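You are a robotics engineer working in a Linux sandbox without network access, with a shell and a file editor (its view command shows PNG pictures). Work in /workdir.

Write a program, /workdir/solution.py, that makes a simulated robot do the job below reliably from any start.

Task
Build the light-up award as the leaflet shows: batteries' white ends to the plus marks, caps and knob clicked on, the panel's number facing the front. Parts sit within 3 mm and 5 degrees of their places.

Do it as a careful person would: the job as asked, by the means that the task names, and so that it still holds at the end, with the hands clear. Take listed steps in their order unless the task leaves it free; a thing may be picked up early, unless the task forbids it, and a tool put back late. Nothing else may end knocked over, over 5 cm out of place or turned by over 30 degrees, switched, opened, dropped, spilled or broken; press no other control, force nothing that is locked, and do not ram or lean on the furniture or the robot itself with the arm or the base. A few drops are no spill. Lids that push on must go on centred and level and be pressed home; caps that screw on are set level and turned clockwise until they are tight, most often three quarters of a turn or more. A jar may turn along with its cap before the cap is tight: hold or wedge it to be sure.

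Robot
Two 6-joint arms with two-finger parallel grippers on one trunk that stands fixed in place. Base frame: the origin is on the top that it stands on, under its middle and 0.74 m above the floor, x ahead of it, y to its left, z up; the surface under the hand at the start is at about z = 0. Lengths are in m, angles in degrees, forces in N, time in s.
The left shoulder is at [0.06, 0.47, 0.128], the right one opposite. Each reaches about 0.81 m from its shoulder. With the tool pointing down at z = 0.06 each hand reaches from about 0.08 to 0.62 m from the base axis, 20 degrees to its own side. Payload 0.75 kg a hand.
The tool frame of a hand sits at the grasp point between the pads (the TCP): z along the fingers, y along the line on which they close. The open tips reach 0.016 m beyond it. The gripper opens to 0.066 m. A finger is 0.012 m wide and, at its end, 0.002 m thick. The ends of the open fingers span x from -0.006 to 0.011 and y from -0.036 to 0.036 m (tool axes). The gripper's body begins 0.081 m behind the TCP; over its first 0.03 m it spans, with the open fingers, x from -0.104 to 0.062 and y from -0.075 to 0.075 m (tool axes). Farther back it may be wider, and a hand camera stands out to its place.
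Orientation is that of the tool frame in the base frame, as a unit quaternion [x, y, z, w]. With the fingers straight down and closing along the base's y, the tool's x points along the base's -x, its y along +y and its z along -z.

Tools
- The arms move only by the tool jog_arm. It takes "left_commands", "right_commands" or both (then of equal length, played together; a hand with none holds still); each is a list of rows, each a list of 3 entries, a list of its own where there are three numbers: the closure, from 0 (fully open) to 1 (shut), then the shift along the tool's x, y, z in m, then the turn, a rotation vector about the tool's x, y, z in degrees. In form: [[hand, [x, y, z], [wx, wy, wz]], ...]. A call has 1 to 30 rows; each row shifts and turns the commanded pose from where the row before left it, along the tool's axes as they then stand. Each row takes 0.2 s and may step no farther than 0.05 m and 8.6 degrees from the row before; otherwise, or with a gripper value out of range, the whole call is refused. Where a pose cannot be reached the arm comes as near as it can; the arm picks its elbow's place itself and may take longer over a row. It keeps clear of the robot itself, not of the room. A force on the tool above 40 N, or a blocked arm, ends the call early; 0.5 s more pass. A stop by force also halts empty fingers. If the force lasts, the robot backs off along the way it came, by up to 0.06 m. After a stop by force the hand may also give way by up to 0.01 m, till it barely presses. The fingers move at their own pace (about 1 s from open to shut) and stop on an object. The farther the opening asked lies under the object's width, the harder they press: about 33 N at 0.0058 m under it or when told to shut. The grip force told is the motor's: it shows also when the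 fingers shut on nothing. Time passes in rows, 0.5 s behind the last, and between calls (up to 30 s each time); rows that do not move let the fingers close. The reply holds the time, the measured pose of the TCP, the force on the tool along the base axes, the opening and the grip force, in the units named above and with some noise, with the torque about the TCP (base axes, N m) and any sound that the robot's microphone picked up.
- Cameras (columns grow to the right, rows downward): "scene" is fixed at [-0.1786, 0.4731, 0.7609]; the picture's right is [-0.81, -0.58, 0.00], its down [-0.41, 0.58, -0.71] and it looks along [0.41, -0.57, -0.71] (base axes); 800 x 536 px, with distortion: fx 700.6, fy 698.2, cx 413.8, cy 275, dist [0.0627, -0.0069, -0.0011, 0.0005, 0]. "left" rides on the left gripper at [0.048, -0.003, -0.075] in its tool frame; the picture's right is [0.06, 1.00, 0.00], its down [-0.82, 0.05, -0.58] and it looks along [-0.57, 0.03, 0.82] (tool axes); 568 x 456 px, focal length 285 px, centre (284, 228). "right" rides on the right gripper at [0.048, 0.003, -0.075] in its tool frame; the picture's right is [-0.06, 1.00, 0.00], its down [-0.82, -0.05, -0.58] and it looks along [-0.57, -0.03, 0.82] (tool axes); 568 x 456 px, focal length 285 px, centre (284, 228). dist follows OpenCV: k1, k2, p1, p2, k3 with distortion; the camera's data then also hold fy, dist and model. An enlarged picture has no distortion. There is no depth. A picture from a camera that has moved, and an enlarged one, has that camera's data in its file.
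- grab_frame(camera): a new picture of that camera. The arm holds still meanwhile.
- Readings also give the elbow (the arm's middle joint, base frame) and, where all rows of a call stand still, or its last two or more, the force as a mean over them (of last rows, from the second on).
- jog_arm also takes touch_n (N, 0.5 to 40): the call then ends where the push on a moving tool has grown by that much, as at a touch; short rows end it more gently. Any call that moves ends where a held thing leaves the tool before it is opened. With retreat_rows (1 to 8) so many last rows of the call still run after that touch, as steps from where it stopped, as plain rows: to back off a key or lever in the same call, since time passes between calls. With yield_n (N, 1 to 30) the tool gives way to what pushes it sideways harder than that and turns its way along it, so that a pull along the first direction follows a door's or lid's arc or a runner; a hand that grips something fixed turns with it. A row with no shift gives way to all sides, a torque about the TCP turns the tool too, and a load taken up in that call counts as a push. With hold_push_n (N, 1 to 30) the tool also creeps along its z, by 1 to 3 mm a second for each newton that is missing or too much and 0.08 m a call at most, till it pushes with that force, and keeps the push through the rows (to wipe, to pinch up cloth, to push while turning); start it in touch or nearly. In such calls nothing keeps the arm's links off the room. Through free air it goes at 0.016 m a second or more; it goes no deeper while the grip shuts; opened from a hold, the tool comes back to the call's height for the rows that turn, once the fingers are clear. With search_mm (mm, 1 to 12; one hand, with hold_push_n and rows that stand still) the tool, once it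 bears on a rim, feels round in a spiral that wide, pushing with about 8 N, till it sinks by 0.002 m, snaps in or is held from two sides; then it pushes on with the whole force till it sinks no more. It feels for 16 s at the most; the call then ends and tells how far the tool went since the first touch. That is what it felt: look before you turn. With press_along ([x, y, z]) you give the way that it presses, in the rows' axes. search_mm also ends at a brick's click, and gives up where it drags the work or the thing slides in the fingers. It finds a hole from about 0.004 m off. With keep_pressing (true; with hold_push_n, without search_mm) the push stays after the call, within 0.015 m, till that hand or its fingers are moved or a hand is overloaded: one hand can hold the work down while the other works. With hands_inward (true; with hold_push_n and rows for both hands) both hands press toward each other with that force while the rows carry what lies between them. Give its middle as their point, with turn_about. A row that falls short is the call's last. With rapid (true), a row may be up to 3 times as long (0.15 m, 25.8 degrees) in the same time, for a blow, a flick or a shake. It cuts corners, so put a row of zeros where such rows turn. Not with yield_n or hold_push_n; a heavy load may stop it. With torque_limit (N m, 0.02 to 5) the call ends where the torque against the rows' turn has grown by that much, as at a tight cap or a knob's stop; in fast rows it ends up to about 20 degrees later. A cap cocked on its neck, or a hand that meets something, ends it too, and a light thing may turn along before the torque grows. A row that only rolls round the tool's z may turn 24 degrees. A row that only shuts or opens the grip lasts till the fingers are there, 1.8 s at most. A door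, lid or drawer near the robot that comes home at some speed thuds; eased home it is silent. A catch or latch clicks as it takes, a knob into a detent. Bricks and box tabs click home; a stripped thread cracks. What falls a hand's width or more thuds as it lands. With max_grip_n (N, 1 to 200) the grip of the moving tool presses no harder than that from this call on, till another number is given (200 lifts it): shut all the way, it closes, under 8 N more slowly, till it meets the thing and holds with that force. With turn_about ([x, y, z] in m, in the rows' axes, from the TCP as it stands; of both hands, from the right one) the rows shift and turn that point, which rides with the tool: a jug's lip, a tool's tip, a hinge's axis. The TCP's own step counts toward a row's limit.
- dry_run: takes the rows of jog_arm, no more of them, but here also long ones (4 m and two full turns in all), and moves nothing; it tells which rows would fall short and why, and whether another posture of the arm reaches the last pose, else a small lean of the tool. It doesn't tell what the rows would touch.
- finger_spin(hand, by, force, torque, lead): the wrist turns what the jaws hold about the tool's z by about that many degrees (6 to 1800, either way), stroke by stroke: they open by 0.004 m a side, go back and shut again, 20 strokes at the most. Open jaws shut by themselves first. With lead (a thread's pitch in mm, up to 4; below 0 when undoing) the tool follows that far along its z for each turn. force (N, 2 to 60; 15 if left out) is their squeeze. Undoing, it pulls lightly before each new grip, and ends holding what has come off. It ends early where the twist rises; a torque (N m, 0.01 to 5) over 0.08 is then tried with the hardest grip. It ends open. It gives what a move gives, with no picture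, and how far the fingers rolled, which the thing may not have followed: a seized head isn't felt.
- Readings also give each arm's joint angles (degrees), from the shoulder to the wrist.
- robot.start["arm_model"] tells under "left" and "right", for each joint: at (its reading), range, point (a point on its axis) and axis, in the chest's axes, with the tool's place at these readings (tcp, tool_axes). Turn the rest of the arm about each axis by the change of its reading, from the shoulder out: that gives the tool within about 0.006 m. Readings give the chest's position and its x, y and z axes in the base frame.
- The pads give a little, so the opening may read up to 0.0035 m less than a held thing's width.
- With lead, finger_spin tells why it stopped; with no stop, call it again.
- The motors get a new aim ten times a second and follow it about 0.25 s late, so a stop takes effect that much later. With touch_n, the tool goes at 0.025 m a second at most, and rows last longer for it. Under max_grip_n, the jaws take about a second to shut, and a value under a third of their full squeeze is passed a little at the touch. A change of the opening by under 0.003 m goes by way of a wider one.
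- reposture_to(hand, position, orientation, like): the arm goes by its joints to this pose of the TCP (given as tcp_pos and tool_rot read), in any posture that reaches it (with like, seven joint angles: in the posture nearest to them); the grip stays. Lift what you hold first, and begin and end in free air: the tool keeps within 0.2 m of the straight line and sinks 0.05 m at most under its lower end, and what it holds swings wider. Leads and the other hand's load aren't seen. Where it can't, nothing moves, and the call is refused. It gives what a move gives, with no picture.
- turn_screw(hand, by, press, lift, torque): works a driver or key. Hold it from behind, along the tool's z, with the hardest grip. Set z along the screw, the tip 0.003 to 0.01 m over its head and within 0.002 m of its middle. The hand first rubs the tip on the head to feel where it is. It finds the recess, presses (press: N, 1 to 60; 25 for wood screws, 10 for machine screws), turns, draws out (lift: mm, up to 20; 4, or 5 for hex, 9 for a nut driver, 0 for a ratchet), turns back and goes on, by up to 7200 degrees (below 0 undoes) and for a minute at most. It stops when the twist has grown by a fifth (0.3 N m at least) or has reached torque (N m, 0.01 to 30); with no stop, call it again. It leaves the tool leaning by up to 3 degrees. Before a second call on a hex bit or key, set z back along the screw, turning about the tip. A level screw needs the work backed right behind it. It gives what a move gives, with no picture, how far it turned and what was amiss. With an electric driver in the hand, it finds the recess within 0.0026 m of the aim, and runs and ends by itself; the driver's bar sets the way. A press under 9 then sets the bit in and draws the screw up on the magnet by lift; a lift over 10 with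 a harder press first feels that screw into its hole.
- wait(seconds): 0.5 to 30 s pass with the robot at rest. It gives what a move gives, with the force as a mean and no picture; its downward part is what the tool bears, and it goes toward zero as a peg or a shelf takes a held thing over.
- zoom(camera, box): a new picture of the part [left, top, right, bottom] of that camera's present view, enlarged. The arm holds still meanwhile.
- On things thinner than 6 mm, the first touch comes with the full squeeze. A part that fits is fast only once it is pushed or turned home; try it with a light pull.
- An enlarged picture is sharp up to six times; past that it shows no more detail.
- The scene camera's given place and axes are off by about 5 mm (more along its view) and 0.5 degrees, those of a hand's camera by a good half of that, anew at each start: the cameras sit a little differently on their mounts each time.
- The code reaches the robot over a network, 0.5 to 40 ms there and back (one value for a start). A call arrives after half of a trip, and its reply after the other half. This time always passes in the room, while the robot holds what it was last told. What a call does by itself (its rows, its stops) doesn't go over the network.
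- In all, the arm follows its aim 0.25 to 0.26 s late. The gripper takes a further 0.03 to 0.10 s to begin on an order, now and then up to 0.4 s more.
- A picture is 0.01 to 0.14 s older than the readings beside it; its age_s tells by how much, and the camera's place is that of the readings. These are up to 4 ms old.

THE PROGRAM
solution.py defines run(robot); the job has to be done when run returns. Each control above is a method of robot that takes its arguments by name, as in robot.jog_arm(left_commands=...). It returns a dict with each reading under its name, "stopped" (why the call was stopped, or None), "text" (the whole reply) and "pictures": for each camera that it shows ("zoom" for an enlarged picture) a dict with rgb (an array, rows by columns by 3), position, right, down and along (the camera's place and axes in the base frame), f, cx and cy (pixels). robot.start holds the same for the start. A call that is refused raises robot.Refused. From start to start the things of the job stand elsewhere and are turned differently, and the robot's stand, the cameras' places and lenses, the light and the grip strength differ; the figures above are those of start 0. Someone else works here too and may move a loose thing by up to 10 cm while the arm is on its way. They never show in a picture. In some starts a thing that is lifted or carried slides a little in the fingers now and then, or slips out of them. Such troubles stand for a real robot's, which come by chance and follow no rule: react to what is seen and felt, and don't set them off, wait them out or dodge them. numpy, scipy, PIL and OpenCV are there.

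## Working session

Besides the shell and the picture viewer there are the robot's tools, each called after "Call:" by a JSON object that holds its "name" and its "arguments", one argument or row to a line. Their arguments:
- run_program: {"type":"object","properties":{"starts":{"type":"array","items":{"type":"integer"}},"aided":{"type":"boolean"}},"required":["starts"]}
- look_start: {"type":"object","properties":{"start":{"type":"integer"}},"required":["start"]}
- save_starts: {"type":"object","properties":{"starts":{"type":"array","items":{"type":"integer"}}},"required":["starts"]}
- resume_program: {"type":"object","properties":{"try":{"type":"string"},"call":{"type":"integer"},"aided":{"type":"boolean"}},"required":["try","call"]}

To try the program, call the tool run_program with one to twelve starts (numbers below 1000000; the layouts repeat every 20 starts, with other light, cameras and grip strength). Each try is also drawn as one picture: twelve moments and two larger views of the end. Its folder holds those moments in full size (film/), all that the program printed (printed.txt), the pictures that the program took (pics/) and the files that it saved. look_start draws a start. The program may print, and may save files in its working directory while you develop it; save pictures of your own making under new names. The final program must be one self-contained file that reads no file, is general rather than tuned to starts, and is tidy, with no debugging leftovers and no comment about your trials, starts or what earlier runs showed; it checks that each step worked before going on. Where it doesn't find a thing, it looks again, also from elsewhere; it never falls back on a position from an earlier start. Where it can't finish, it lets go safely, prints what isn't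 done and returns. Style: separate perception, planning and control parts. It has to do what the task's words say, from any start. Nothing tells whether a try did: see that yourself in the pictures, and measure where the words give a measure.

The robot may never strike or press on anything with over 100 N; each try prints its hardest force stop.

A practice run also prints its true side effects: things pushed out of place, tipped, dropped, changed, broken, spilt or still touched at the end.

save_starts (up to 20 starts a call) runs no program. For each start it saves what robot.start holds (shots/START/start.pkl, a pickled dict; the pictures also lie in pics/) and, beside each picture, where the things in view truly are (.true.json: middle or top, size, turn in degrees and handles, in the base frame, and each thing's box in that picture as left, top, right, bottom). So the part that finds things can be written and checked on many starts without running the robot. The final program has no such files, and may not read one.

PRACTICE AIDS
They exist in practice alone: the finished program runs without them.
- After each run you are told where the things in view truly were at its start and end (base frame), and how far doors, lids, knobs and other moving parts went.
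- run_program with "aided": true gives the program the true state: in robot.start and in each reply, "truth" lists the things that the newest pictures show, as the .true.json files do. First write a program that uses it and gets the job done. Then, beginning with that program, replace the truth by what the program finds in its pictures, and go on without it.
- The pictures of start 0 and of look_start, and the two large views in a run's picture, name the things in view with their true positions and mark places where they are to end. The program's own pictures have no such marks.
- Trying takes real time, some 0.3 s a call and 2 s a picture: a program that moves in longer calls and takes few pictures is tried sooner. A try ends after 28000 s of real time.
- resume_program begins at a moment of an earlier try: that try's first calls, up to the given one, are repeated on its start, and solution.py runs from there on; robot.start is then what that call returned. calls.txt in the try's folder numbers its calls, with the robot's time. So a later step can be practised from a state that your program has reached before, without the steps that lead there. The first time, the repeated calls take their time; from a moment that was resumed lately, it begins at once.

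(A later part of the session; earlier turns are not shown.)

```bash
cd /workdir; ls; ls dev; cat dev/mk.sh; cat dev/dbg.py; cat dev/e2.py
```

```text
a.png
b.png
dev
m0.png
m12.png
m16.png
m4.png
m8.png
mont.py
pics
runs
shots
solution.py
start0
P.pkl
ba.py
bm.py
bm2.py
dbg.py
e1.py
e2.py
e3.py
e4.py
final.py
fits.pkl
fits2.pkl
kin0.py
ld.py
mk.sh
p1.py
p2.py
p3.py
p4.py
p5.py
plot.py
probe2.py
probe3.py
probe_lib.py
rect.py
s00_head.py
s05_kin.py
s10_kit.py
s11_parts.py
s12_kinds.py
s20_fit.py
s22_find.py
s25_cal.py
s30_plan.py
s32_grasp.py
s40_hand.py
s50_crew.py
s55_gauge.py
s60_job.py
t1.py
t10.py
t11.py
t12.py
t13.py
t14.py
t15.py
t16.py
t17.py
t18.py
t19.py
t2.py
t20.py
t21.py
t22.py
t3.py
t30.py
t31.py
t32.py
t4.py
t40.py
t41.py
t42.py
t43.py
t44.py
t45.py
t5.py
t50.py
t51.py
t52.py
t6.py
t7.py
tb.py
#!/bin/bash
# ./mk.sh [final] | ./mk.sh [snap=path] [extra.py ...]
cd /workdir/dev
cat s[0-9][0-9]_*.py > final.py
if [ "$1" = final ]; then cp final.py ../solution.py; else
  cat final.py dbg.py > ../solution.py
  for a in "$@"; do
    case $a in snap=*) echo "_SNAP='$(base64 -w0 /workdir/runs/${a#snap=})'" >> ../solution.py;; *) cat $a >> ../solution.py;; esac
  done
fi
cd .. && python -c "import solution" && wc -l dev/final.py; rm -rf __pycache__ log.txt


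# ---- development wrapper (not part of the final program)
import pickle,os,time,json,base64
np.set_printoptions(precision=2,suppress=True,linewidth=200)
_log=open('log.txt','w',buffering=1);_S=dict(calls=0,pic=0,job=None)
def L(*a): print('[%d]'%_S['calls'],*a,file=_log)
class _R:
    def __init__(s,r): s.r=r;s.start=r.start;s.Refused=r.Refused
    def __getattr__(s,n):
        def f(**k):
            _S['calls']+=1;rep=getattr(s.r,n)(**k)
            new=set(rep)-_S.setdefault('keys',set(rep));_S['keys']|=new
            for x in new:
                if 'times' not in x and 'allow' not in x: L('NEWKEY',x,str(rep[x])[:200])
            if rep['stopped']: L('STOPPED',rep['stopped'])
            for x in rep:
                if 'sound' in x or 'heard' in x: L('SOUND',rep[x])
            _S['truth']=rep.get('truth')
            return rep
        return f
def _wrap(o,name,after=None,before=None):
    g=o is None;f=globals()[name] if g else getattr(o,name)
    def w(*a,**k):
        if before: before(*a,**k)
        r=f(*a,**k)
        if after: after(r,*a,**k)
        return r
    globals().__setitem__(name,w) if g else setattr(o,name,w)
def _name(shape): return next((k.name.split()[-1] for k in ORDER+(BASE_KIND,STAND,LEAFLET) if k.shape is shape),'pin%d'%PIN_SHAPES.index(shape) if shape in PIN_SHAPES else '?')
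def _fit(fit,view,shape,guess,reach,trust,blockers=(),*a,**k):
    _S['pic']+=1;d=difference(guess,fit.place)
    L('  fit#%d %s sup %.2f n %d d'%(_S['pic'],_name(shape),fit.support,fit.count),np.r_[d[:3]/MM,d[3:]/DEG].round(1),'sd',(fit.spread()[:3]/MM))
    im=view.rgb[...,::-1].copy()
    for u in EdgeSamples(view,shape,fit.place,blockers).pixels: cv2.circle(im,tuple((u*16).round().astype(int).tolist()),12,(0,255,0),-1,cv2.LINE_AA,4)
    os.makedirs('fits',exist_ok=True);cv2.imwrite('fits/%03d.jpg'%_S['pic'],im)
    pickle.dump(dict(png=cv2.imencode('.png',view.rgb)[1],camera=view.camera,focal=view.focal,centre=view.centre,tool=getattr(view,'tool',None),opening=getattr(view,'opening',None),source=view.source,shape=_name(shape),guess=guess,place=fit.place,trust=trust,reach=reach,
        blockers=[(_name(s) if _name(s)!='?' else 'hand' if s is HAND else 'link' if s is LINK else 'f1' if s is FINGERS[1] else 'f-1',p) for s,p in blockers]),open('fits/%03d.pkl'%_S['pic'],'wb'))
_wrap(None,'measure',_fit)
def _sent(r,h,*a,**k):
    x=''
    if h.held: x=' part %s'%(apply(inverse(_S['gauge'].base if _S.get('gauge') and _S['gauge'].hand is h else _S['job'].bench.base.place),(h.tool@h.hold)[:3,3])/MM).round(1)
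    L('   ',h.side[0],_S.get('what',''),(h.tool[:3,3]/MM).round(1),'b %.1f w %.1f'%(h.bearing,h.width/MM)+x);_S.setdefault('hist',[]).append((_S['calls'],h.side,_S.get('what'),h.command.copy(),h.reading.copy(),h.force,h.bearing))
_wrap(Hand,'send',_sent)
for _n in('follow','aim','sink_to','relax','ease_off','push_down','open_to','shut'): _wrap(Hand,_n,before=lambda *a,_n=_n,**k:_S.update(what=_n))
_wrap(Hand,'aim',lambda r,h,g,p,t,height=0,**k:L('  aimed',r,h.miss(g,p,height)[0]/np.r_[[MM]*3,[DEG]*3]))
_wrap(Gauge,'__init__',lambda r,g,*a:_S.update(gauge=g))
def _rel(r,g,*a,**k):
    p=inverse(g.base)@g.hand.tool@g.hand.hold;L('  REL',(p[:3,3]/MM).round(2),(turn_vector(p[:3,:3]@rot_z(-round(heading(p[:3,0])/math.pi)*math.pi))/DEG).round(1))
_wrap(Gauge,'sight_base',lambda r,g:g.hand.held and _rel(r,g))
_wrap(None,'weigh_up',lambda r,h:L('  hold',(h.hold[:3,3]/MM),'up',h.hold[:2,2]/DEG))
_wrap(Builder,'check',lambda r,*a:L('CHECK',r/np.r_[[MM]*3,[DEG]*3]))
_wrap(Builder,'pick',before=lambda b,h,t,p:L('PICK',t.kind.name,h.side,'tilt %.0f cost %.1f'%(angle_between(p.grip.tool[:3,2],-Z_AXIS)/DEG,p.cost),t.place[:3,3]/MM))
_wrap(Scout,'search',lambda r,s,t:L('FOUND',t.kind.name,t.place[:3,3]/MM),lambda s,t:L('SEARCH',t.kind.name))
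_wrap(Calibration,'solve',lambda r,c:L('cal',len(c.sightings),'rms %.2f'%np.sqrt((c.errors(c.unknowns)[27:]**2).mean()),c.base[:3,3]/MM))
_wrap(Scout,'survey',lambda r,s:[L('at',t.kind.name,None if t.place is None else (t.place[:3,3]/MM).round()) for t in [s.bench.leaflet]+s.bench.parts])
_wrap(Setback,'__init__',lambda r,s,*a:L('SETBACK',*a))
def _snap(b,kind,seat):
    L('INSTALL',kind.name,seat[:3,3]/MM,'cpu %.0f'%time.process_time());B=b.bench;_S['gauge']=None
    pickle.dump(dict(calls=_S['calls'],casts=B.casts,things=[(t.place,t.seat) for t in [B.base,B.leaflet,B.stand]+B.parts],start=_S['start'],
        hands=[(h.arm.offsets,h.arm.mount,{k:getattr(h,k) for k in('reading','command','way','lost','closure','given_mount','width','force')}) for h in b.crew.hands]),open('snap_%d.pkl'%_S['calls'],'wb'))
_wrap(Builder,'install',before=_snap)
_init=Builder.__init__
def _restore(b,robot):
    path=robot.start['time']>1
    if path: d=pickle.loads(base64.b64decode(_SNAP));robot.start=d['start']
    _S['start']={k:v for k,v in robot.start.items() if k!='truth'}
    _init(b,robot);_S['job']=b
    if path:
        B=b.bench;B.casts=d['casts'];_S['calls']=d['calls']
        for t,(p,s) in zip([B.base,B.leaflet,B.stand]+B.parts,d['things']): t.place,t.seat=p,s
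        for h,(o,m,x) in zip(b.crew.hands,d['hands']): h.arm.offsets,h.arm.mount=o,m;h.__dict__.update(x)
Builder.__init__=_restore
_run=run
def run(robot):
    try: _run(_R(robot))
    except Exception:
        import traceback;L(traceback.format_exc());print(traceback.format_exc()[-400:])
    pickle.dump(_S.get('hist'),open('hist.pkl','wb'))
    L('END cpu %.0f'%time.process_time())
def spectator_poses(mover, target, azimuth):
    options = []
    for swing, dip, distance, yaw in itertools.product((0, -8, 8), (20, 28, 38, 48), (0.18, 0.22, 0.27, 0.33), range(0, 360, 45)):
        ray = rot_z(azimuth + swing * DEG) @ rot_y(dip * DEG) @ X_AXIS
        tool = looking_at(mover.arm, target, ray, yaw * DEG, distance)
        joints = mover.arm.reach(tool, 3 * DEG)
        if joints is not None:
            options.append(((swing / 10) ** 2 + ((dip - 25) / 15) ** 2 + ((distance - 0.18) / 0.07) ** 2, joints, tool,(swing,dip,distance,yaw)))
    for _, joints, tool, o in sorted(options, key=lambda option: option[0]):
        if mover.clearance(joints) > TRAVEL_CLEARANCE:
            L('try',o);yield tool
def _insert(self,hand,thing,handling,gauge):
    kind, seat = thing.kind, inverse(self.bench.base.place) @ handling.goal
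    hand.hold=_S['hold0']
    entry=lambda: gauge.base @ raised(seat, kind.lead_in) @ inverse(hand.hold)
    self.crew.go(hand, raised(entry(), SIGHTING_HEIGHT));gauge.sight_base()
    hand.slide(raised(entry(), 9 * MM))
    sp=self.crew.other(hand);sp.open_to(FULL_OPENING)
    shape,place=hand.load()[0]
    L('own',step_between(gauge.base,place)/np.r_[[MM]*3,[DEG]*3])
    def both(view):
        bl=hand.body()
        f=measure(view,COVER.shape,raised(gauge.base,.028),.012,looseness(8*MM,1.5*DEG),bl+hand.load()+[(t.kind.shape,gauge.base@t.seat) for t in self.bench.parts if t.kind in(CAP,KNOB)])
        b=raised(f.place,0)@at(z=-28)
        g=measure(view,shape,b@inverse(gauge.base)@place,.006,looseness(3*MM,1.5*DEG),bl)
        L('SEEN',step_between(b,g.place)/np.r_[[MM]*3,[DEG]*3])
    target=apply(gauge.base,[.018,0,.07])
    pts=np.vstack([apply(place,shape.corners()),apply(raised(gauge.base,.028),COVER.shape.corners())])
    for az in (90,70,50,30,110,130):
        if any(self.crew.try_going(sp,t) for t in itertools.islice(spectator_poses(self.crew.mover(sp),target,az*DEG),4)):
            L('AZ',az);both(sp.look_at(pts,.012))
    self.crew.park(sp)
    v=View.of(self.crew.robot.grab_frame(camera='scene')['pictures']['scene']);u=v.project(pts);a,b=u.min(0)-20,u.max(0)+20
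    both(View.of(self.crew.robot.zoom(camera='scene',box=[int(x) for x in(*a,*b)])['pictures']['zoom']))
    raise KeyError
Builder.insert=_insert
def weigh_up(h): _S['hold0']=h.hold
```

```bash
cd /workdir/dev; cat s00_head.py s05_kin.py s10_kit.py
```

```text
"""Builds the light-up award: LED bar, batteries, cover, caps, knob, panel.

The arms' readings are only roughly true, so every grasp and every insertion is steered by the hand's own camera,
in which 3-D edge models of the part and of its seat are fitted.

Sections: geometry, the kit and the hand (models), perception, planning, control, the job.
Units are metres and radians; the drawings of the parts are given in millimetres.
"""
import collections
import copy
import itertools
import math

import cv2
import numpy as np
from scipy.optimize import least_squares
from scipy.spatial import ConvexHull
from scipy.spatial.transform import Rotation

MM = 0.001
DEG = math.pi / 180


# ======================================================================================================================
# Geometry
# ======================================================================================================================

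X_AXIS, Y_AXIS, Z_AXIS = np.eye(3)


def turn(vector):
    """Rotation matrix of a rotation vector."""
    return cv2.Rodrigues(np.asarray(vector, float))[0]


def turn_vector(rotation):
    return Rotation.from_matrix(rotation).as_rotvec()


def rot_x(angle):
    return turn(X_AXIS * angle)


def rot_y(angle):
    return turn(Y_AXIS * angle)


def rot_z(angle):
    return turn(Z_AXIS * angle)


def pose(position=(0, 0, 0), rotation=None):
    result = np.eye(4)
    result[:3, 3] = position
    if rotation is not None:
        result[:3, :3] = rotation
    return result


def inverse(frame):
    return pose(-frame[:3, :3].T @ frame[:3, 3], frame[:3, :3].T)


def apply(frame, points):
    return np.asarray(points, float) @ frame[:3, :3].T + frame[:3, 3]


def shifted(frame, offset):
    """The frame moved by an offset given in its parent's axes."""
    return pose(frame[:3, 3] + offset, frame[:3, :3])


def raised(frame, height):
    return shifted(frame, Z_AXIS * height)


def stepped(frame, step):
    """The frame shifted and turned by six numbers, in its own axes."""
    return frame @ pose(step[:3], turn(step[3:]))


def step_between(first, second):
    between = inverse(first) @ second
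    return np.r_[between[:3, 3], turn_vector(between[:3, :3])]


def difference(first, second, point=(0, 0, 0)):
    """From one frame to another: the shift of a point that rides with them, and the turn, in the parent's axes."""
    return np.r_[apply(second, point) - apply(first, point), turn_vector(second[:3, :3] @ first[:3, :3].T)]


def blend(first, second, share):
    return stepped(first, step_between(first, second) * share)


def unit(vector):
    vector = np.asarray(vector, float)
    return vector / np.maximum(np.linalg.norm(vector, axis=-1, keepdims=True), 1e-12)


def heading(vector):
    return math.atan2(vector[1], vector[0])


def wrapped(angle):
    return (angle + math.pi) % (2 * math.pi) - math.pi


def angle_between(first, second):
    return math.acos(np.clip(unit(first) @ unit(second), -1, 1))


def turn_onto(first, second):
    """The least rotation that takes one direction onto another."""
    return turn(unit(np.cross(first, second)) * angle_between(first, second))


def rectangle(x0, x1, y0, y1):
    return np.array([[x0, y0], [x1, y0], [x1, y1], [x0, y1]], float)


def circle(x, y, radius, sides=24):
    angles = np.arange(sides) * 2 * math.pi / sides
    return np.c_[x + radius * np.cos(angles), y + radius * np.sin(angles)]


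def rounded(x0, x1, y0, y1, radius):
    centres = rectangle(x0 + radius, x1 - radius, y0 + radius, y1 - radius)
    quarter = np.linspace(0, math.pi / 2, 6)
    return np.vstack([centre + radius * np.c_[np.cos(quarter + start), np.sin(quarter + start)]
                      for centre, start in zip(centres, np.array([2, 3, 0, 1]) * math.pi / 2)])


class Solid:
    """A convex body, kept as the planes that bound it."""

    def __init__(self, corners):
        self.corners = np.asarray(corners, float)
        planes = ConvexHull(self.corners).equations
        self.planes = planes[np.unique(planes.round(6), axis=0, return_index=True)[1]]

    def skin(self, spacing):
        """Points spread over the body's surface."""
        points = []
        for first, second, third in self.corners[ConvexHull(self.corners).simplices]:
            count = math.ceil(max(np.linalg.norm([second - first, third - first, third - second], axis=1)) / spacing)
            points += [first + (along * (second - first) + across * (third - first)) / count
                       for along in range(count + 1) for across in range(count + 1 - along)]
        points = np.array(points)
        return np.vstack([self.corners, points[np.unique((points / spacing).round(), axis=0, return_index=True)[1]]])

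    def ahead_of(self, place, depth):
        """The corners of that part of the placed body which lies beyond a depth along z."""
        corners = apply(place, self.corners)
        far, near = corners[corners[:, 2] > depth], corners[corners[:, 2] <= depth]
        cuts = far[:, None] + (near - far[:, None]) * (far[:, None, 2:] - depth) / (far[:, None, 2:] - near[:, 2:])
        return np.vstack([far, cuts.reshape(-1, 3)])

    def gap(self, points):
        """A lower bound of each point's distance from the body; negative inside it."""
        return (points @ self.planes[:, :3].T + self.planes[:, 3]).max(axis=-1)

    def hides(self, eye, points, margin):
        """Which points are hidden from the eye by the body grown by the margin."""
        at_eye = self.planes[:, :3] @ eye + self.planes[:, 3] - margin
        rate = (points - eye) @ self.planes[:, :3].T
        rate[np.abs(rate) < 1e-12] = 1e-12
        crossing = -at_eye / rate
        enters = np.where(rate < 0, crossing, 0).max(axis=1)
        leaves = np.where(rate > 0, crossing, 1).min(axis=1)
        return np.maximum(enters, 0) < np.minimum(leaves, 1)


class Shape:
    """A thing's drawing: the edges that pictures show of it, and the solids that hide them or are in the way."""

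    def __init__(self, spacing=2.0, see_through=False):
        self.spacing, self.see_through = spacing, see_through
        self.edges = np.zeros((0, 14))      # point, tangent, the two faces' normals, outline only, weight
        self.solids = []

    def edge(self, start, end, normals, outline_only=False, weight=1.0):
        start, end = np.asarray(start, float), np.asarray(end, float)
        length = np.linalg.norm(end - start)
        count = max(1, round(length / self.spacing))
        points = start + np.outer((np.arange(count) + 0.5) / count, end - start)
        rest = np.r_[unit(end - start), normals[0], normals[1], outline_only,
                     weight * min(1.0, length / count / self.spacing)]
        self.edges = np.vstack([self.edges, np.c_[points * MM, np.tile(rest, (count, 1))]])

    def ring(self, outline, z, facing=1, pocket=False, weight=1.0, frame=np.eye(3)):
        """The edge between a level face (facing up or down) and the wall along a counter-clockwise outline."""
        for start, end in zip(outline, np.roll(outline, -1, axis=0)):
            wall = unit([end[1] - start[1], start[0] - end[0], 0]) * (-1 if pocket else 1)
            self.edge(frame @ [*start, z], frame @ [*end, z], (frame @ wall, frame @ Z_AXIS * facing), weight=weight)

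    def uprights(self, outline, z0, z1, weight=1.0, frame=np.eye(3)):
        sides = np.roll(outline, -1, axis=0) - outline
        walls = unit(np.c_[sides[:, 1], -sides[:, 0], np.zeros(len(sides))]) @ frame.T
        for corner, before, after in zip(outline, np.roll(walls, 1, axis=0), walls):
            self.edge(frame @ [*corner, z0], frame @ [*corner, z1], (before, after), before @ after > 0.7, weight)

    def solid(self, outline, z0, z1, frame=np.eye(3)):
        self.solids.append(Solid([frame @ [x, y, z] * MM for x, y in outline for z in (z0, z1)]))

    def block(self, x0, x1, y0, y1, z0, z1):
        self.solid(rectangle(x0, x1, y0, y1), z0, z1)

    def prism(self, outline, z0, z1, weight=1.0, foot=1.0, frame=np.eye(3)):
        self.ring(outline, z1, weight=weight, frame=frame)
        if foot:
            self.ring(outline, z0, facing=-1, weight=weight * foot, frame=frame)
        self.uprights(outline, z0, z1, weight, frame)
        self.solid(outline, z0, z1, frame)

    def lathe(self, profile, sharp, weights=None, frame=np.eye(3), sides=32):
        """A convex body of revolution from (radius, z) pairs, bottom first; sharp lists those that show as a crease."""
        profile = np.array(profile, float)
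        slopes = np.diff(np.vstack([[0, profile[0, 1]], profile, [0, profile[-1, 1]]]), axis=0)
        weights = np.ones(len(profile)) if weights is None else weights

        def spun(angle, radius, z):
            return frame @ [radius * math.cos(angle), radius * math.sin(angle), z]

        def normal(angle, index):
            return unit(spun(angle, slopes[index, 1], -slopes[index, 0]))

        step = 2 * math.pi / sides
        for angle, (index, point) in itertools.product(np.arange(sides) * step, enumerate(profile)):
            self.edge(spun(angle, *point), spun(angle + step, *point),
                      (normal(angle + step / 2, index), normal(angle + step / 2, index + 1)),
                      index not in sharp, weights[index])
            if index:
                self.edge(spun(angle, *profile[index - 1]), spun(angle, *point),
                          (normal(angle - step / 2, index), normal(angle + step / 2, index)), True, weights[index - 1])
        self.solids.append(Solid([spun(angle, *point) * MM for angle in np.arange(12) * math.pi / 6
                                  for point in profile]))

    def corners(self):
        return np.vstack([solid.corners for solid in self.solids])

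    def skin(self, spacing):
        return np.vstack([solid.skin(spacing) for solid in self.solids])

    def seen_edges(self, eye):
        """The rows of the edges that show from a point in the shape's own frame."""
        to_eye = eye - self.edges[:, :3]
        first = (to_eye * self.edges[:, 6:9]).sum(axis=1) > 0
        second = (to_eye * self.edges[:, 9:12]).sum(axis=1) > 0
        edges = self.edges[np.where(self.edges[:, 12] > 0, first != second, first | second | self.see_through)]
        for solid in () if self.see_through else self.solids:
            edges = edges[~solid.hides(eye, edges[:, :3], -0.15 * MM)]
        return edges


class Arm:
    """One arm's joints (waist, shoulder, elbow, forearm roll, wrist pitch, wrist roll; signed as the right arm's),
    and its calibration: what to add to the joints' readings, and where the camera sits on the tool."""

    UPPER_ARM = np.array([0.0595, 0.0, 0.3])
    FOREARM = 0.3
    WRIST = 0.1997
    LOWEST = np.array([-170, -100, 14, -170, -100, -170]) * DEG
    HIGHEST = np.array([170, 66, 170, 170, 122, 170]) * DEG

    def __init__(self, side, start):
        self.side = side
        self.signs = np.array([-1, 1, 1, -1, 1, -1]) if side == 'left' else np.ones(6)
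        self.shoulder = np.array(start['arm_model'][side]['point'][1]) + np.round(start['chest position'], 3)
        self.offsets = np.zeros(6)
        self.mount = np.eye(4)

    def from_reading(self, angles):
        return np.delete(angles, 2) * DEG * self.signs

    def chain(self, joints):
        """Where each joint is, where its axis points, and the tool's pose."""
        waist = rot_z(joints[0])
        upper = waist @ rot_y(joints[1])
        fore = upper @ rot_y(joints[2])
        rolled = fore @ rot_z(joints[3])
        tool = rolled @ rot_y(joints[4]) @ rot_z(joints[5])
        elbow = self.shoulder + upper @ self.UPPER_ARM
        wrist = elbow + fore[:, 2] * self.FOREARM
        points = np.array([self.shoulder, self.shoulder, elbow, wrist, wrist, wrist])
        axes = np.array([Z_AXIS, waist[:, 1], waist[:, 1], fore[:, 2], rolled[:, 1], tool[:, 2]])
        return points, axes, pose(wrist + tool[:, 2] * self.WRIST, tool)

    def tool(self, joints):
        return self.chain(joints)[2]

    def rates(self, joints, point=(0, 0, 0)):
        """How a point that rides with the tool shifts, and how the tool turns, for a unit turn of each joint."""
        points, axes, tool = self.chain(joints)
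        return np.vstack([np.cross(axes, apply(tool, point) - points).T, axes.T])

    def refined(self, joints, tool, trust):
        """Joint angles corrected to agree with a reading of the tool's pose."""
        rates = self.rates(joints)
        weighted = rates.T @ trust
        return joints + np.linalg.solve(weighted @ rates + np.eye(6) / (0.04 * DEG) ** 2,
                                        weighted @ difference(self.tool(joints), tool))

    def solve(self, tool):
        """The elbow-up joints for a tool pose, or None where the arm is too short; limits are not looked at."""
        wrist = tool[:3, 3] - tool[:3, 2] * self.WRIST - self.shoulder
        upper, crank = np.linalg.norm(self.UPPER_ARM), math.atan2(self.UPPER_ARM[0], self.UPPER_ARM[2])
        cosine = (wrist @ wrist - upper ** 2 - self.FOREARM ** 2) / (2 * upper * self.FOREARM)
        if abs(cosine) > 1:
            return None
        bend = math.acos(cosine)
        lean = (math.atan2(math.hypot(*wrist[:2]), wrist[2])
                - math.atan2(self.FOREARM * math.sin(bend), upper + self.FOREARM * cosine))
        hand = (rot_z(heading(wrist)) @ rot_y(lean + bend)).T @ tool[:3, :3]
        return np.array([heading(wrist), lean - crank, bend + crank, heading(hand[:, 2]),
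                         math.acos(np.clip(hand[2, 2], -1, 1)), math.atan2(hand[2, 1], -hand[2, 0])])

    def leeway(self, joints):
        """How far the joint nearest to a limit is from it; below zero where the pose is out of reach."""
        if joints is None:
            return -1.0
        read = joints - self.offsets
        straight_wrist, straight_elbow = read[4] - 20 * DEG, read[2] - 26 * DEG
        return min((read - self.LOWEST).min(), (self.HIGHEST - read).min(), straight_wrist, straight_elbow)

    def reach(self, tool, leeway=0.0):
        joints = self.solve(tool)
        return joints if self.leeway(joints) >= leeway else None


# ======================================================================================================================
# The kit and the hand, drawn in millimetres
# The base's frame stands under its middle: x to the back, y to the left, z up.
# ======================================================================================================================

BOARD_TOP = 0.015
RIM, FLOOR = 28, 6
POSTS = ((18, 81), (18, -81))
SHAFT = (-28, -81)
PINS = ((POSTS[0], 3.95, 43.7), (POSTS[1], 3.95, 43.7), (SHAFT, 2.97, 44.7))       # centre, radius, top
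BOARD = (-140, 180, -420, 420)
LEAFLET_LEAN = 27 * DEG


def draw_pin(shape, centre, radius, top, foot, foot_weight=1.0):
    shape.ring(circle(*centre, radius - 0.85, 16), top, weight=2)
    shape.ring(circle(*centre, radius, 16), foot, facing=-1, weight=foot_weight)
    shape.uprights(circle(*centre, radius), foot, top - 0.8)
    shape.solid(circle(*centre, radius, 8), foot, top - 0.8)
    return shape


def draw_base():
    shape, top = Shape(2.5), RIM - 0.5
    outline, cavity = rounded(-50.9, 50.9, -94.9, 94.9, 8), rounded(-41.1, 41.1, -68.1, 68.1, 4)
    shape.ring(outline, top)
    shape.ring(outline, 0, facing=-1, weight=0.5)
    shape.uprights(outline, 0, top)
    shape.ring(cavity, top, pocket=True)
    shape.ring(cavity, FLOOR, pocket=True, weight=0.5)
    shape.solid(rectangle(-45, 45, -90, 90), 0, FLOOR)
    for pin in PINS:
        draw_pin(shape, *pin, foot=top)
    cross = np.vstack([np.array([(1.4, 1.4), (1.4, 5), (-1.4, 5)]) @ rot_z(-quarter * math.pi / 2)[:2, :2]
                       for quarter in range(4)])
    bracket = np.array([(11.8, 48.1), (11.8, 66.8), (-11.8, 66.8), (-11.8, 48.1), (-7.9, 48.1), (-7.9, 60.9),
                        (7.9, 60.9), (7.9, 48.1)])
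    for side in (-1, 1):
        shape.solid(rectangle(41.1 * side, 50.9 * side, -88, 88), 0, top)
        shape.solid(rounded(-50.9, 50.9, *sorted((68.1 * side, 94.9 * side)), 8)[[0, 5, 6, 11, 12, 17, 18, 23]], 0, top)
        shape.solid(rectangle(-50.9, 50.9, 68.1 * side, 80 * side), 0, top)
        bay = 27.5 * side
        shape.ring(rectangle(-1.4, 1.4, bay + 10, bay + 20), FLOOR, weight=2)
        shape.ring(cross + [0, bay - 15], FLOOR, weight=2)
        shape.ring(bracket * side + [18, 0], 12.5)
        shape.ring(bracket * side + [18, 0], FLOOR, facing=-1, weight=0.5)
        shape.solid(rectangle(6.2, 29.8, 60.9 * side, 66.8 * side), FLOOR, 12.5)
        for x in (6.2, 25.9):
            shape.solid(rectangle(x, x + 3.9, 48.1 * side, 66.8 * side), FLOOR, 12.5)
        for y in (bay - 17, bay + 17):
            shape.prism(rectangle(-25.1, -10.9, y - 2.9, y + 2.9), FLOOR, 9.6, weight=0.5, foot=0)
            for x in (-28.55, -10.25):
                shape.prism(rectangle(x, x + 2.8, y - 2.9, y + 2.9), FLOOR, 17.2, foot=0.5)
        shape.prism(rectangle(*sorted((52.4 * side, 61.9 * side)), -71.1, 71.1), 0, 9, weight=0.15)
        shape.prism(rectangle(-38, 38, *sorted((96.4 * side, 105.9 * side))), 0, 9, weight=0.15)
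    for y in (-55, 0, 55):
        shape.prism(rectangle(-22.9, -13.1, y - 1, y + 1), FLOOR, 20.4, foot=0)
    return shape


BASE = draw_base()
PIN_SHAPES = [draw_pin(Shape(0.6), *pin, foot=36, foot_weight=0) for pin in PINS]       # what sticks out of the cover
```

```bash
cd /workdir/dev; cat s11_parts.py s12_kinds.py s30_plan.py
```

```text
def draw_bar():
    shape = Shape(2)
    shape.prism(rectangle(-6.8, 6.8, -59.8, 59.8), 0.6, 13.4, weight=0.6, foot=0.5)
    shape.prism(rectangle(-6.1, 6.1, -58.8, 58.8), 13.4, 15.85, weight=0.6, foot=0)
    for y in np.arange(-49, 50, 14):
        shape.ring(rectangle(-2, 2, y - 2, y + 2), 15.9, weight=1.5)
    return shape


def draw_battery():
    """Its white end, with the nub, points toward -y."""
    shape, lying = Shape(1.2), rot_x(math.pi / 2)
    shape.lathe([(6.7, -25.25), (7.2, -24.75), (7.25, 8.6), (7.25, 23.25), (6.75, 23.75)], (0, 2, 4), frame=lying)
    shape.lathe([(2.7, 23.75), (2.7, 25.25)], (1,), weights=(0.5, 0.5), frame=lying, sides=12)
    return shape


def draw_cover():
    shape = Shape(2.5)
    shape.prism(rounded(-50.95, 50.95, -94.9, 94.9, 8), 0.4, 7.95)
    shape.prism(rounded(6.1, 29.9, -59.9, 59.9, 4), 7.95, 21.9, foot=0.5)
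    shape.ring(rectangle(14.44, 21.56, -50.85, 50.85), 21.9, pocket=True, weight=1.5)
    for centre, radius in ((POSTS[0], 4.8), (POSTS[1], 4.8), (SHAFT, 4.2)):
        shape.ring(circle(*centre, radius, 16), 7.95, pocket=True, weight=2)
    return shape


def draw_cap():
    shape = Shape(1)
    shape.lathe([(9.52, 0), (9.52, 10), (8.06, 12.85)], sharp=(0, 2))
    return shape


def draw_knob():
    shape = Shape(1)
    shape.lathe([(11.35, 0), (11.35, 14.5), (10.08, 16.2)], sharp=(0, 2), weights=(0.5, 0.5, 1.5))
    return shape


def draw_panel():
    """The panel's face is drawn as seen from the front: to the right, and up."""
    shape, face = Shape(3), np.array([[0, 0, -1], [-1, 0, 0], [0, 1, 0]], float)
    shape.prism(np.vstack([[(-50, 0), (50, 0)], circle(0, 84, 50, 48)[:25]]), -2.95, 2.95, frame=face)
    star = np.where(np.arange(10)[:, None] % 2, circle(0, 0, 10.8, 10), circle(0, 0, 27, 10))
    shape.ring(star @ rot_z(-math.pi / 2)[:2, :2] + [0, 95.7], 3.1, frame=face)
    shape.ring(rectangle(-36.2, 36.2, 35.5, 38.3), 3.1, frame=face)
    return shape


def draw_stand():
    shape = Shape(2.5)
    shape.prism(rectangle(-14, 14, -60, 60), 0, 22)
    shape.ring(rectangle(-4, 4, -52.2, 52.2), 22, pocket=True)
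    return shape


def draw_leaflet():
    """Its frame stands under the middle of its lower edge; it leans back on a strut."""
    shape, face = Shape(8), rot_y(LEAFLET_LEAN) @ np.array([[0, 0, -1], [-1, 0, 0], [0, 1, 0]], float)
    shape.prism(rectangle(-210, 210, 0, 297), -1, 0, frame=face)
    top = face @ [0, 297, 0]
    shape.solids = [Solid(np.array([(x, y, z) for y in (-210, 210) for x, z in ((0.5, 0), top[::2], (195, 0))]) * MM)]
    return shape


def draw_table():
    shape = Shape()
    shape.block(-1000, 1500, -1500, 1500, -100, 0)
    return shape


def draw_trunk():
    """The robot's mast and the feet of its arms."""
    shape = Shape()
    shape.solid(circle(0, 0, 60, 8), 0, 80)
    shape.solid(circle(0, 0, 42, 8), 0, 1000)
    for y in (-470, 470):
        shape.solid(circle(60, y, 108, 8), 0, 22)
        shape.solid(circle(60, y, 70, 8), 0, 170)
    return shape


def draw_board():
    """The board with its rails and pegs, in the base's frame."""
    shape = Shape()
    shape.block(*BOARD, -15, 0)
    for y in (-190, -300):
        shape.block(34, 116, y - 5, y + 5, 0, 8)
    for x, y in itertools.product((-23, -39, -73, -89), (183, 217)):
        shape.block(x - 2, x + 2, y - 3.5, y + 3.5, 0, 4)
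    return shape


def draw_finger(side):
    """A finger in the tool's frame, with the jaws shut."""
    shape = Shape(1)
    tip = np.array([(-1.8, 0, 16.5), (8.5, 0, 16.5), (8.5, 1.9, 16.5), (-1.8, 1.9, 16.5)]) * [1, side, 1]
    root = np.array([(-17, 3.4, -58), (28, 3.4, -58), (28, 22.5, -58), (-17, 22.5, -58)]) * [1, side, 1]
    inward, toward_camera = -Y_AXIS * side, unit([1, 0, 0.26])
    shape.edge(tip[0], tip[1], (inward, Z_AXIS), weight=2)
    shape.edge(tip[1], tip[2], (toward_camera, Z_AXIS), weight=4)
    shape.edge(tip[0], tip[0] + 0.4 * (root[0] - tip[0]), (inward, -X_AXIS))
    shape.edge(tip[2], tip[2] + 0.3 * (root[2] - tip[2]), (toward_camera, -inward))
    shape.solids.append(Solid(np.vstack([tip, root]) * MM))
    knuckle = np.array([(-18, -81), (22, -81), (29, -54), (29, -48), (25, -42), (-13, -42)])
    shape.solids.append(Solid(np.array([(x, y * side, z) for x, z in knuckle for y in (4, 28)]) * MM))
    shape.block(-22, 22, 4 * side, 42 * side, -81, -66)
    return shape


def draw_hand():
    """The gripper's body and its two camera housings, in the tool's frame."""
    shape = Shape()
    shape.block(-30, 32, -75, 75, -112, -81)
    shape.block(30, 64, -14, 14, -115, -78)
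    shape.block(-115, -55, -24, 24, -145, -88)
    shape.block(-60, 35, -32, 32, -150, -100)
    shape.block(-35, 35, -35, 35, -235, -150)
    return shape


def draw_link():
    """An upper arm or a forearm, along z."""
    shape = Shape()
    shape.block(-42, 42, -45, 45, -30, 320)
    return shape


TABLE, TRUNK, BOARD_SHAPE, HAND, LINK = draw_table(), draw_trunk(), draw_board(), draw_hand(), draw_link()
FINGERS = {side: draw_finger(side) for side in (-1, 1)}
FINGERTIPS = np.array([3.4, 0, 16.5]) * MM       # midway between the fingers' ends
FULL_OPENING = 0.066
DOWN = rot_y(math.pi)


def fingers_at(tool, opening):
    return [(finger, tool @ pose([0, side * opening / 2, 0])) for side, finger in FINGERS.items()]


def at(x=0, y=0, z=0, rotation=None):
    return pose(np.array([x, y, z]) * MM, rotation)


class Kind:
    """A kind of thing: its drawing, its look from above as (paint, outline) patches, the yaws at which that look is
    sought, and the poses in which the thing rests on the ground under it."""

    def __init__(self, name, shape, patches, yaws, rests):
        self.name, self.shape, self.patches, self.rests = name, shape, patches, rests
        self.yaws = np.array(yaws) * DEG
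        corners = shape.corners()
        self.middle = (corners.min(axis=0) + corners.max(axis=0)) / 2
        self.radius = np.linalg.norm(corners - self.middle, axis=1).max()


class Part(Kind):
    """A kind of part of the kit.

    twins: the turns that leave the part as it is; seats: where it belongs, in the base's frame; lead_in: how far above
    its seat it first meets it; push: the force that sends it home."""

    def __init__(self, *look, grips, twins, seats, lead_in, push):
        super().__init__(*look)
        self.grips = sorted(grips, key=lambda grip: grip.cost)
        self.twins, self.seats, self.lead_in, self.push = twins, seats, lead_in * MM, push
        self.skin = self.shape.skin(8 * MM)
        self.foot = np.r_[self.middle[:2], self.skin[:, 2].min()]


Grip = collections.namedtuple('Grip', 'tool width cost')      # the tool's pose is given in the part's frame


def pinches(width, depth, along=0, centre=(0, 0), yaw=90, cost=0.0):
    """Grips from above with the fingertips at a depth and some way toward the camera, leaning by various tilts."""
    return [Grip(at(*centre, depth + 5 * abs(math.sin(tilt * DEG)), rot_z((yaw + side) * DEG) @ DOWN)
                 @ at(along, rotation=rot_y(tilt * DEG)) @ pose(-FINGERTIPS), width * MM, cost + (tilt / 20) ** 2)
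            for side in (0, 180) for tilt in (0, -10, 10, -20, 20, -28, 28, -35, 35, -42, 42)]


AS_IT_IS, HALF_TURN = at(), at(rotation=rot_z(math.pi))
ANY_YAW = [at(rotation=rot_z(yaw * DEG)) for yaw in range(0, 360, 15)]

BASE_KIND = Kind('base', BASE, [('walnut', rectangle(-51, 51, -95, 95))], range(0, 180, 5), [AS_IT_IS, HALF_TURN])
LEAFLET = Kind('leaflet', draw_leaflet(), [('paper', rectangle(4, 14, -210, 210))], range(-30, 31, 2), [AS_IT_IS])
STAND = Kind('stand', draw_stand(), [('pine', rectangle(-14, 14, -60, 60))], range(0, 180, 10), [AS_IT_IS])
BAR = Part('LED bar', draw_bar(), [('white', rectangle(-7, 7, -60, 60))], range(0, 180, 6), [AS_IT_IS],
           grips=pinches(14, 4, 12) + pinches(14, 4, 32, cost=0.5) + pinches(14, 4, -25, cost=2)
           + pinches(14, 4, 48, cost=2),
           twins=[AS_IT_IS, HALF_TURN], seats=[at(18, 0, FLOOR)], lead_in=6.5, push=14)
BATTERY = Part('battery', draw_battery(), [('teal', rectangle(-7, 7, -9, 25)), ('white', rectangle(-7, 7, -24, -9))],
               range(0, 360, 12), [at(z=7.25)],
               grips=pinches(14.5, -4.5) + pinches(50.5, -4.5, yaw=0, cost=1) + pinches(14.5, -4.5, 15, cost=1)
               + pinches(14.5, -4.5, -15, cost=1),
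               twins=[AS_IT_IS], seats=[at(-18, 27.5, 17.25), at(-18, -27.5, 17.25)], lead_in=10.5, push=14)
COVER = Part('cover', draw_cover(), [('pine', rectangle(-51, 51, -95, 95))], range(0, 180, 5),
             [at(z=6), at(z=6) @ HALF_TURN],
             grips=pinches(24, 10.5, centre=(18, 0)), twins=[AS_IT_IS], seats=[at(z=RIM)], lead_in=16, push=12)
CAP = Part('cap', draw_cap(), [('brass', circle(0, 0, 9.5))], [0], [AS_IT_IS],
           grips=pinches(19, 3.5), twins=ANY_YAW, seats=[at(*post, 36) for post in POSTS], lead_in=8, push=22)
KNOB = Part('knob', draw_knob(), [('dark', circle(0, 0, 11.4))], [0], [AS_IT_IS],
            grips=pinches(22.8, 5), twins=ANY_YAW, seats=[at(*SHAFT, 36)], lead_in=9, push=22)
PANEL = Part('panel', draw_panel(), [], [0], [AS_IT_IS],
             grips=pinches(6, 100, 12), twins=[AS_IT_IS], seats=[at(18, 0, 22)], lead_in=28, push=12)
ORDER = (BAR, BATTERY, COVER, CAP, KNOB, PANEL)


class Thing:
    """Something on the table: where it was last seen, and its seat in the base's frame once it is built in."""

    def __init__(self, kind, place=None):
        self.kind, self.place, self.seat = kind, place, None


class Bench:
    """All that is known of the table."""

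    def __init__(self):
        self.base, self.leaflet, self.stand = Thing(BASE_KIND), Thing(LEAFLET), Thing(STAND)
        self.parts = [Thing(kind) for kind in ORDER for _ in kind.seats]
        self.casts = {}

    def of_kind(self, kind):
        return [thing for thing in self.parts if thing.kind is kind]

    def placed(self, but=()):
        """The shapes of all known things, each with its pose."""
        return [(thing.kind.shape, thing.place) for thing in [self.base, self.leaflet, self.stand] + self.parts
                if thing.place is not None and thing not in but]

    def solids(self, but=()):
        board = [] if self.base.place is None else [(BOARD_SHAPE, self.base.place)]
        return [(TABLE, AS_IT_IS), (TRUNK, AS_IT_IS)] + board + self.placed(but)

    def screens(self):
        """What is left out of the pictures when things are sought."""
        return [(TRUNK, AS_IT_IS)] + ([] if self.leaflet.place is None else [(LEAFLET.shape, self.leaflet.place)])

    def ground(self, flat):
        """The height of the table or the board at each point."""
        if self.base.place is None:
            return np.full(flat.shape[:-1], BOARD_TOP)
        x, y = np.moveaxis((flat - self.base.place[:2, 3]) @ self.base.place[:2, :2], -1, 0) / MM
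        return BOARD_TOP * ((x > BOARD[0]) & (x < BOARD[1]) & (y > BOARD[2]) & (y < BOARD[3]))

    def grounded(self, kind, place):
        """A roughly measured pose, set level on the ground; the cover may lean on a rail and is left as it is."""
        if kind is COVER:
            return place
        ground = self.ground(place[:2, 3]) if kind is not LEAFLET else 0.0
        return pose([*place[:2, 3], ground], rot_z(heading(place[:3, 1]) - math.pi / 2)) @ kind.rests[0]


# ======================================================================================================================
# Planning: clearance, routes and places to look from
# ======================================================================================================================

HORIZON = 0.04       # clearances beyond this all count the same
TRAVEL_CLEARANCE = 0.02
HAND_SKIN = HAND.skin(14 * MM)
FINGER_SKINS = {side: np.vstack([finger.solids[0].skin(4 * MM), finger.skin(10 * MM)])
                for side, finger in FINGERS.items()}


class Obstacles:
    """Placed shapes that are in the way, and those that are to be given a wide berth."""

    def __init__(self, placed, shunned=(), above=-math.inf):
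        solids = [(solid, place, berth) for group, berth in ((placed, 0.0), (shunned, 0.025))
                  for shape, place in group for solid in shape.solids
                  if apply(place, solid.corners)[:, 2].max() > above]
        self.planes = [solid.planes @ inverse(place) - [0, 0, 0, berth] for solid, place, berth in solids]
        self.low = np.array([apply(place, solid.corners).min(axis=0) - berth for solid, place, berth in solids])
        self.high = np.array([apply(place, solid.corners).max(axis=0) + berth for solid, place, berth in solids])

    def gap(self, points, radius=0.0, least=HORIZON):
        """How near balls around the points come to anything, if that is nearer than the least so far."""
        apart = np.maximum(self.low - points.max(axis=0), points.min(axis=0) - self.high).max(axis=1) - radius
        for index in np.argsort(apart):
            if apart[index] >= least:
                break
            planes = self.planes[index]
            gap = (points @ planes[:, :3].T + planes[:, 3]).max(axis=1).min() - radius
            least = min(least, max(gap, apart[index]))
        return least


class Mover:
    """An arm among obstacles, with its jaws at some opening and perhaps a load (points in the tool's frame)."""

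    def __init__(self, arm, obstacles, opening, load=None):
        self.arm, self.obstacles, self.load = arm, obstacles, load
        self.fingers = [skin + [0, side * opening / 2, 0] for side, skin in FINGER_SKINS.items()]

    def clearance(self, joints, enough=HORIZON):
        points, _, tool = self.arm.chain(joints)
        least = self.obstacles.gap(np.linspace(points[2], points[3], 6), 0.055, enough)
        least = self.obstacles.gap(apply(tool, HAND_SKIN), 0.005, least)
        for skin in self.fingers + ([] if self.load is None else [self.load]):
            least = self.obstacles.gap(apply(tool, skin), 0.0, least)
        return least

    def exits(self, joints):
        """Ways up from a posture into free air: straight up, back along the fingers, or by the shoulder."""
        tool, needed = self.arm.tool(joints), min(self.clearance(joints), 0.008) - 0.002
        lever = np.linalg.norm(tool[:2, 3] - self.arm.shoulder[:2])
        styles = (lambda rise: self.arm.reach(raised(tool, rise), -3 * DEG),
                  lambda rise: self.arm.reach(tool @ pose([0, 0, -rise]), -3 * DEG),
                  lambda rise: joints - np.eye(6)[1] * rise / max(lever, 0.3))
        found = [[joints]] if self.clearance(joints) >= TRAVEL_CLEARANCE else []
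        for style in styles:
            path = [joints]
            for count in range(1, 17):
                after = style(count * 0.015)
                if after is None or np.abs(after - path[-1]).max() > 25 * DEG:
                    break
                clearance = self.clearance(after)
                if clearance < needed:
                    break
                path = path + [after]
                if clearance >= TRAVEL_CLEARANCE and count in (1, 2, 3, 5, 7, 10, 13, 16):
                    found.append(path)
        return found

    def crossing(self, first, last, needed):
        """The joints turned evenly from one posture to another, or None if that comes too near to something."""
        reach = np.array([0.6, 0.6, 0.5, 0.25, 0.25, 0.15])
        count = math.ceil(max(np.linalg.norm((last - first) * reach) / 0.025, 1))
        path = list(np.linspace(first, last, count + 1)[1:])
        middle_first = sorted(range(count - 1), key=lambda index: abs(index - count / 2))
        return path if all(self.clearance(path[index], needed) >= needed for index in middle_first) else None

    def route(self, start, goal):
        """Legs of a path that keeps clear of everything, each a list of postures; None if there is none."""
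        needed = min(self.clearance(start), self.clearance(goal), TRAVEL_CLEARANCE)
        near = np.abs(goal - start).max() < 12 * DEG
        direct = self.crossing(start, goal, 0.8 * needed if near else TRAVEL_CLEARANCE)
        if direct:
            return [direct]
        pairs = sorted(itertools.product(self.exits(start), self.exits(goal)),
                       key=lambda pair: len(pair[0]) + len(pair[1]))
        for out, back in pairs:
            across = self.crossing(out[-1], back[-1], TRAVEL_CLEARANCE)
            if across:
                return [leg for leg in (out[1:], across, back[-2::-1]) if leg]
        return None


def straight_path(arm, start, goal, step=0.01):
    """Postures that take the tool straight to a goal, or None if one is out of reach."""
    first = arm.tool(start)
    between = step_between(first, goal)
    count = math.ceil(max(np.linalg.norm(between[:3]) / step, np.linalg.norm(between[3:]) / (4 * DEG), 1))
    path = [arm.reach(blend(first, goal, share), -4 * DEG) for share in np.arange(1, count + 1) / count]
    return None if any(joints is None for joints in path) else path


CLEAR_RAY = unit([-0.2, 0, 1])      # in the tool's axes: the middle of what a hand's camera sees above the fingertips


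def looking_at(arm, target, ray, yaw, distance):
    """The tool pose from which the hand's camera sees a target along a ray, with the picture turned by a yaw."""
    upright = rot_z(yaw) @ DOWN
    rotation = turn_onto(upright @ CLEAR_RAY, ray) @ upright
    return pose(target - unit(ray) * distance - rotation @ arm.mount[:3, 3], rotation)


def survey_poses(arm):
    """High poses from which a hand's camera sees its half of the table."""
    side = np.sign(arm.shoulder[1])
    rows = ((0.13, 0.15), (0.27, 0.2), (0.41, 0.26), (0.56, 0.29))
    poses = []
    for (y, eye_y), order in (((0.4, 0.38), 1), ((0.11, 0.17), -1)):
        for x, eye_x in rows[::order]:
            ray = np.array([x - eye_x, 0, -0.37])
            tool = looking_at(arm, np.array([x, side * eye_y, 0]), ray, 0.0, np.linalg.norm(ray))
            poses.append(tool)
    return poses


def calibration_poses(arm, target):
    """An endless, varied series of poses that show the base from well above it."""
    chance = np.random.default_rng(0)
    for _ in range(3000):
        ray = np.r_[chance.uniform(-0.8, 0.8, 2), -1]
        tool = looking_at(arm, target, ray, chance.uniform(-100, 100) * DEG, chance.uniform(0.22, 0.32))
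        if tool[2, 3] > 0.185 and arm.reach(tool, 3 * DEG) is not None:
            yield tool
```

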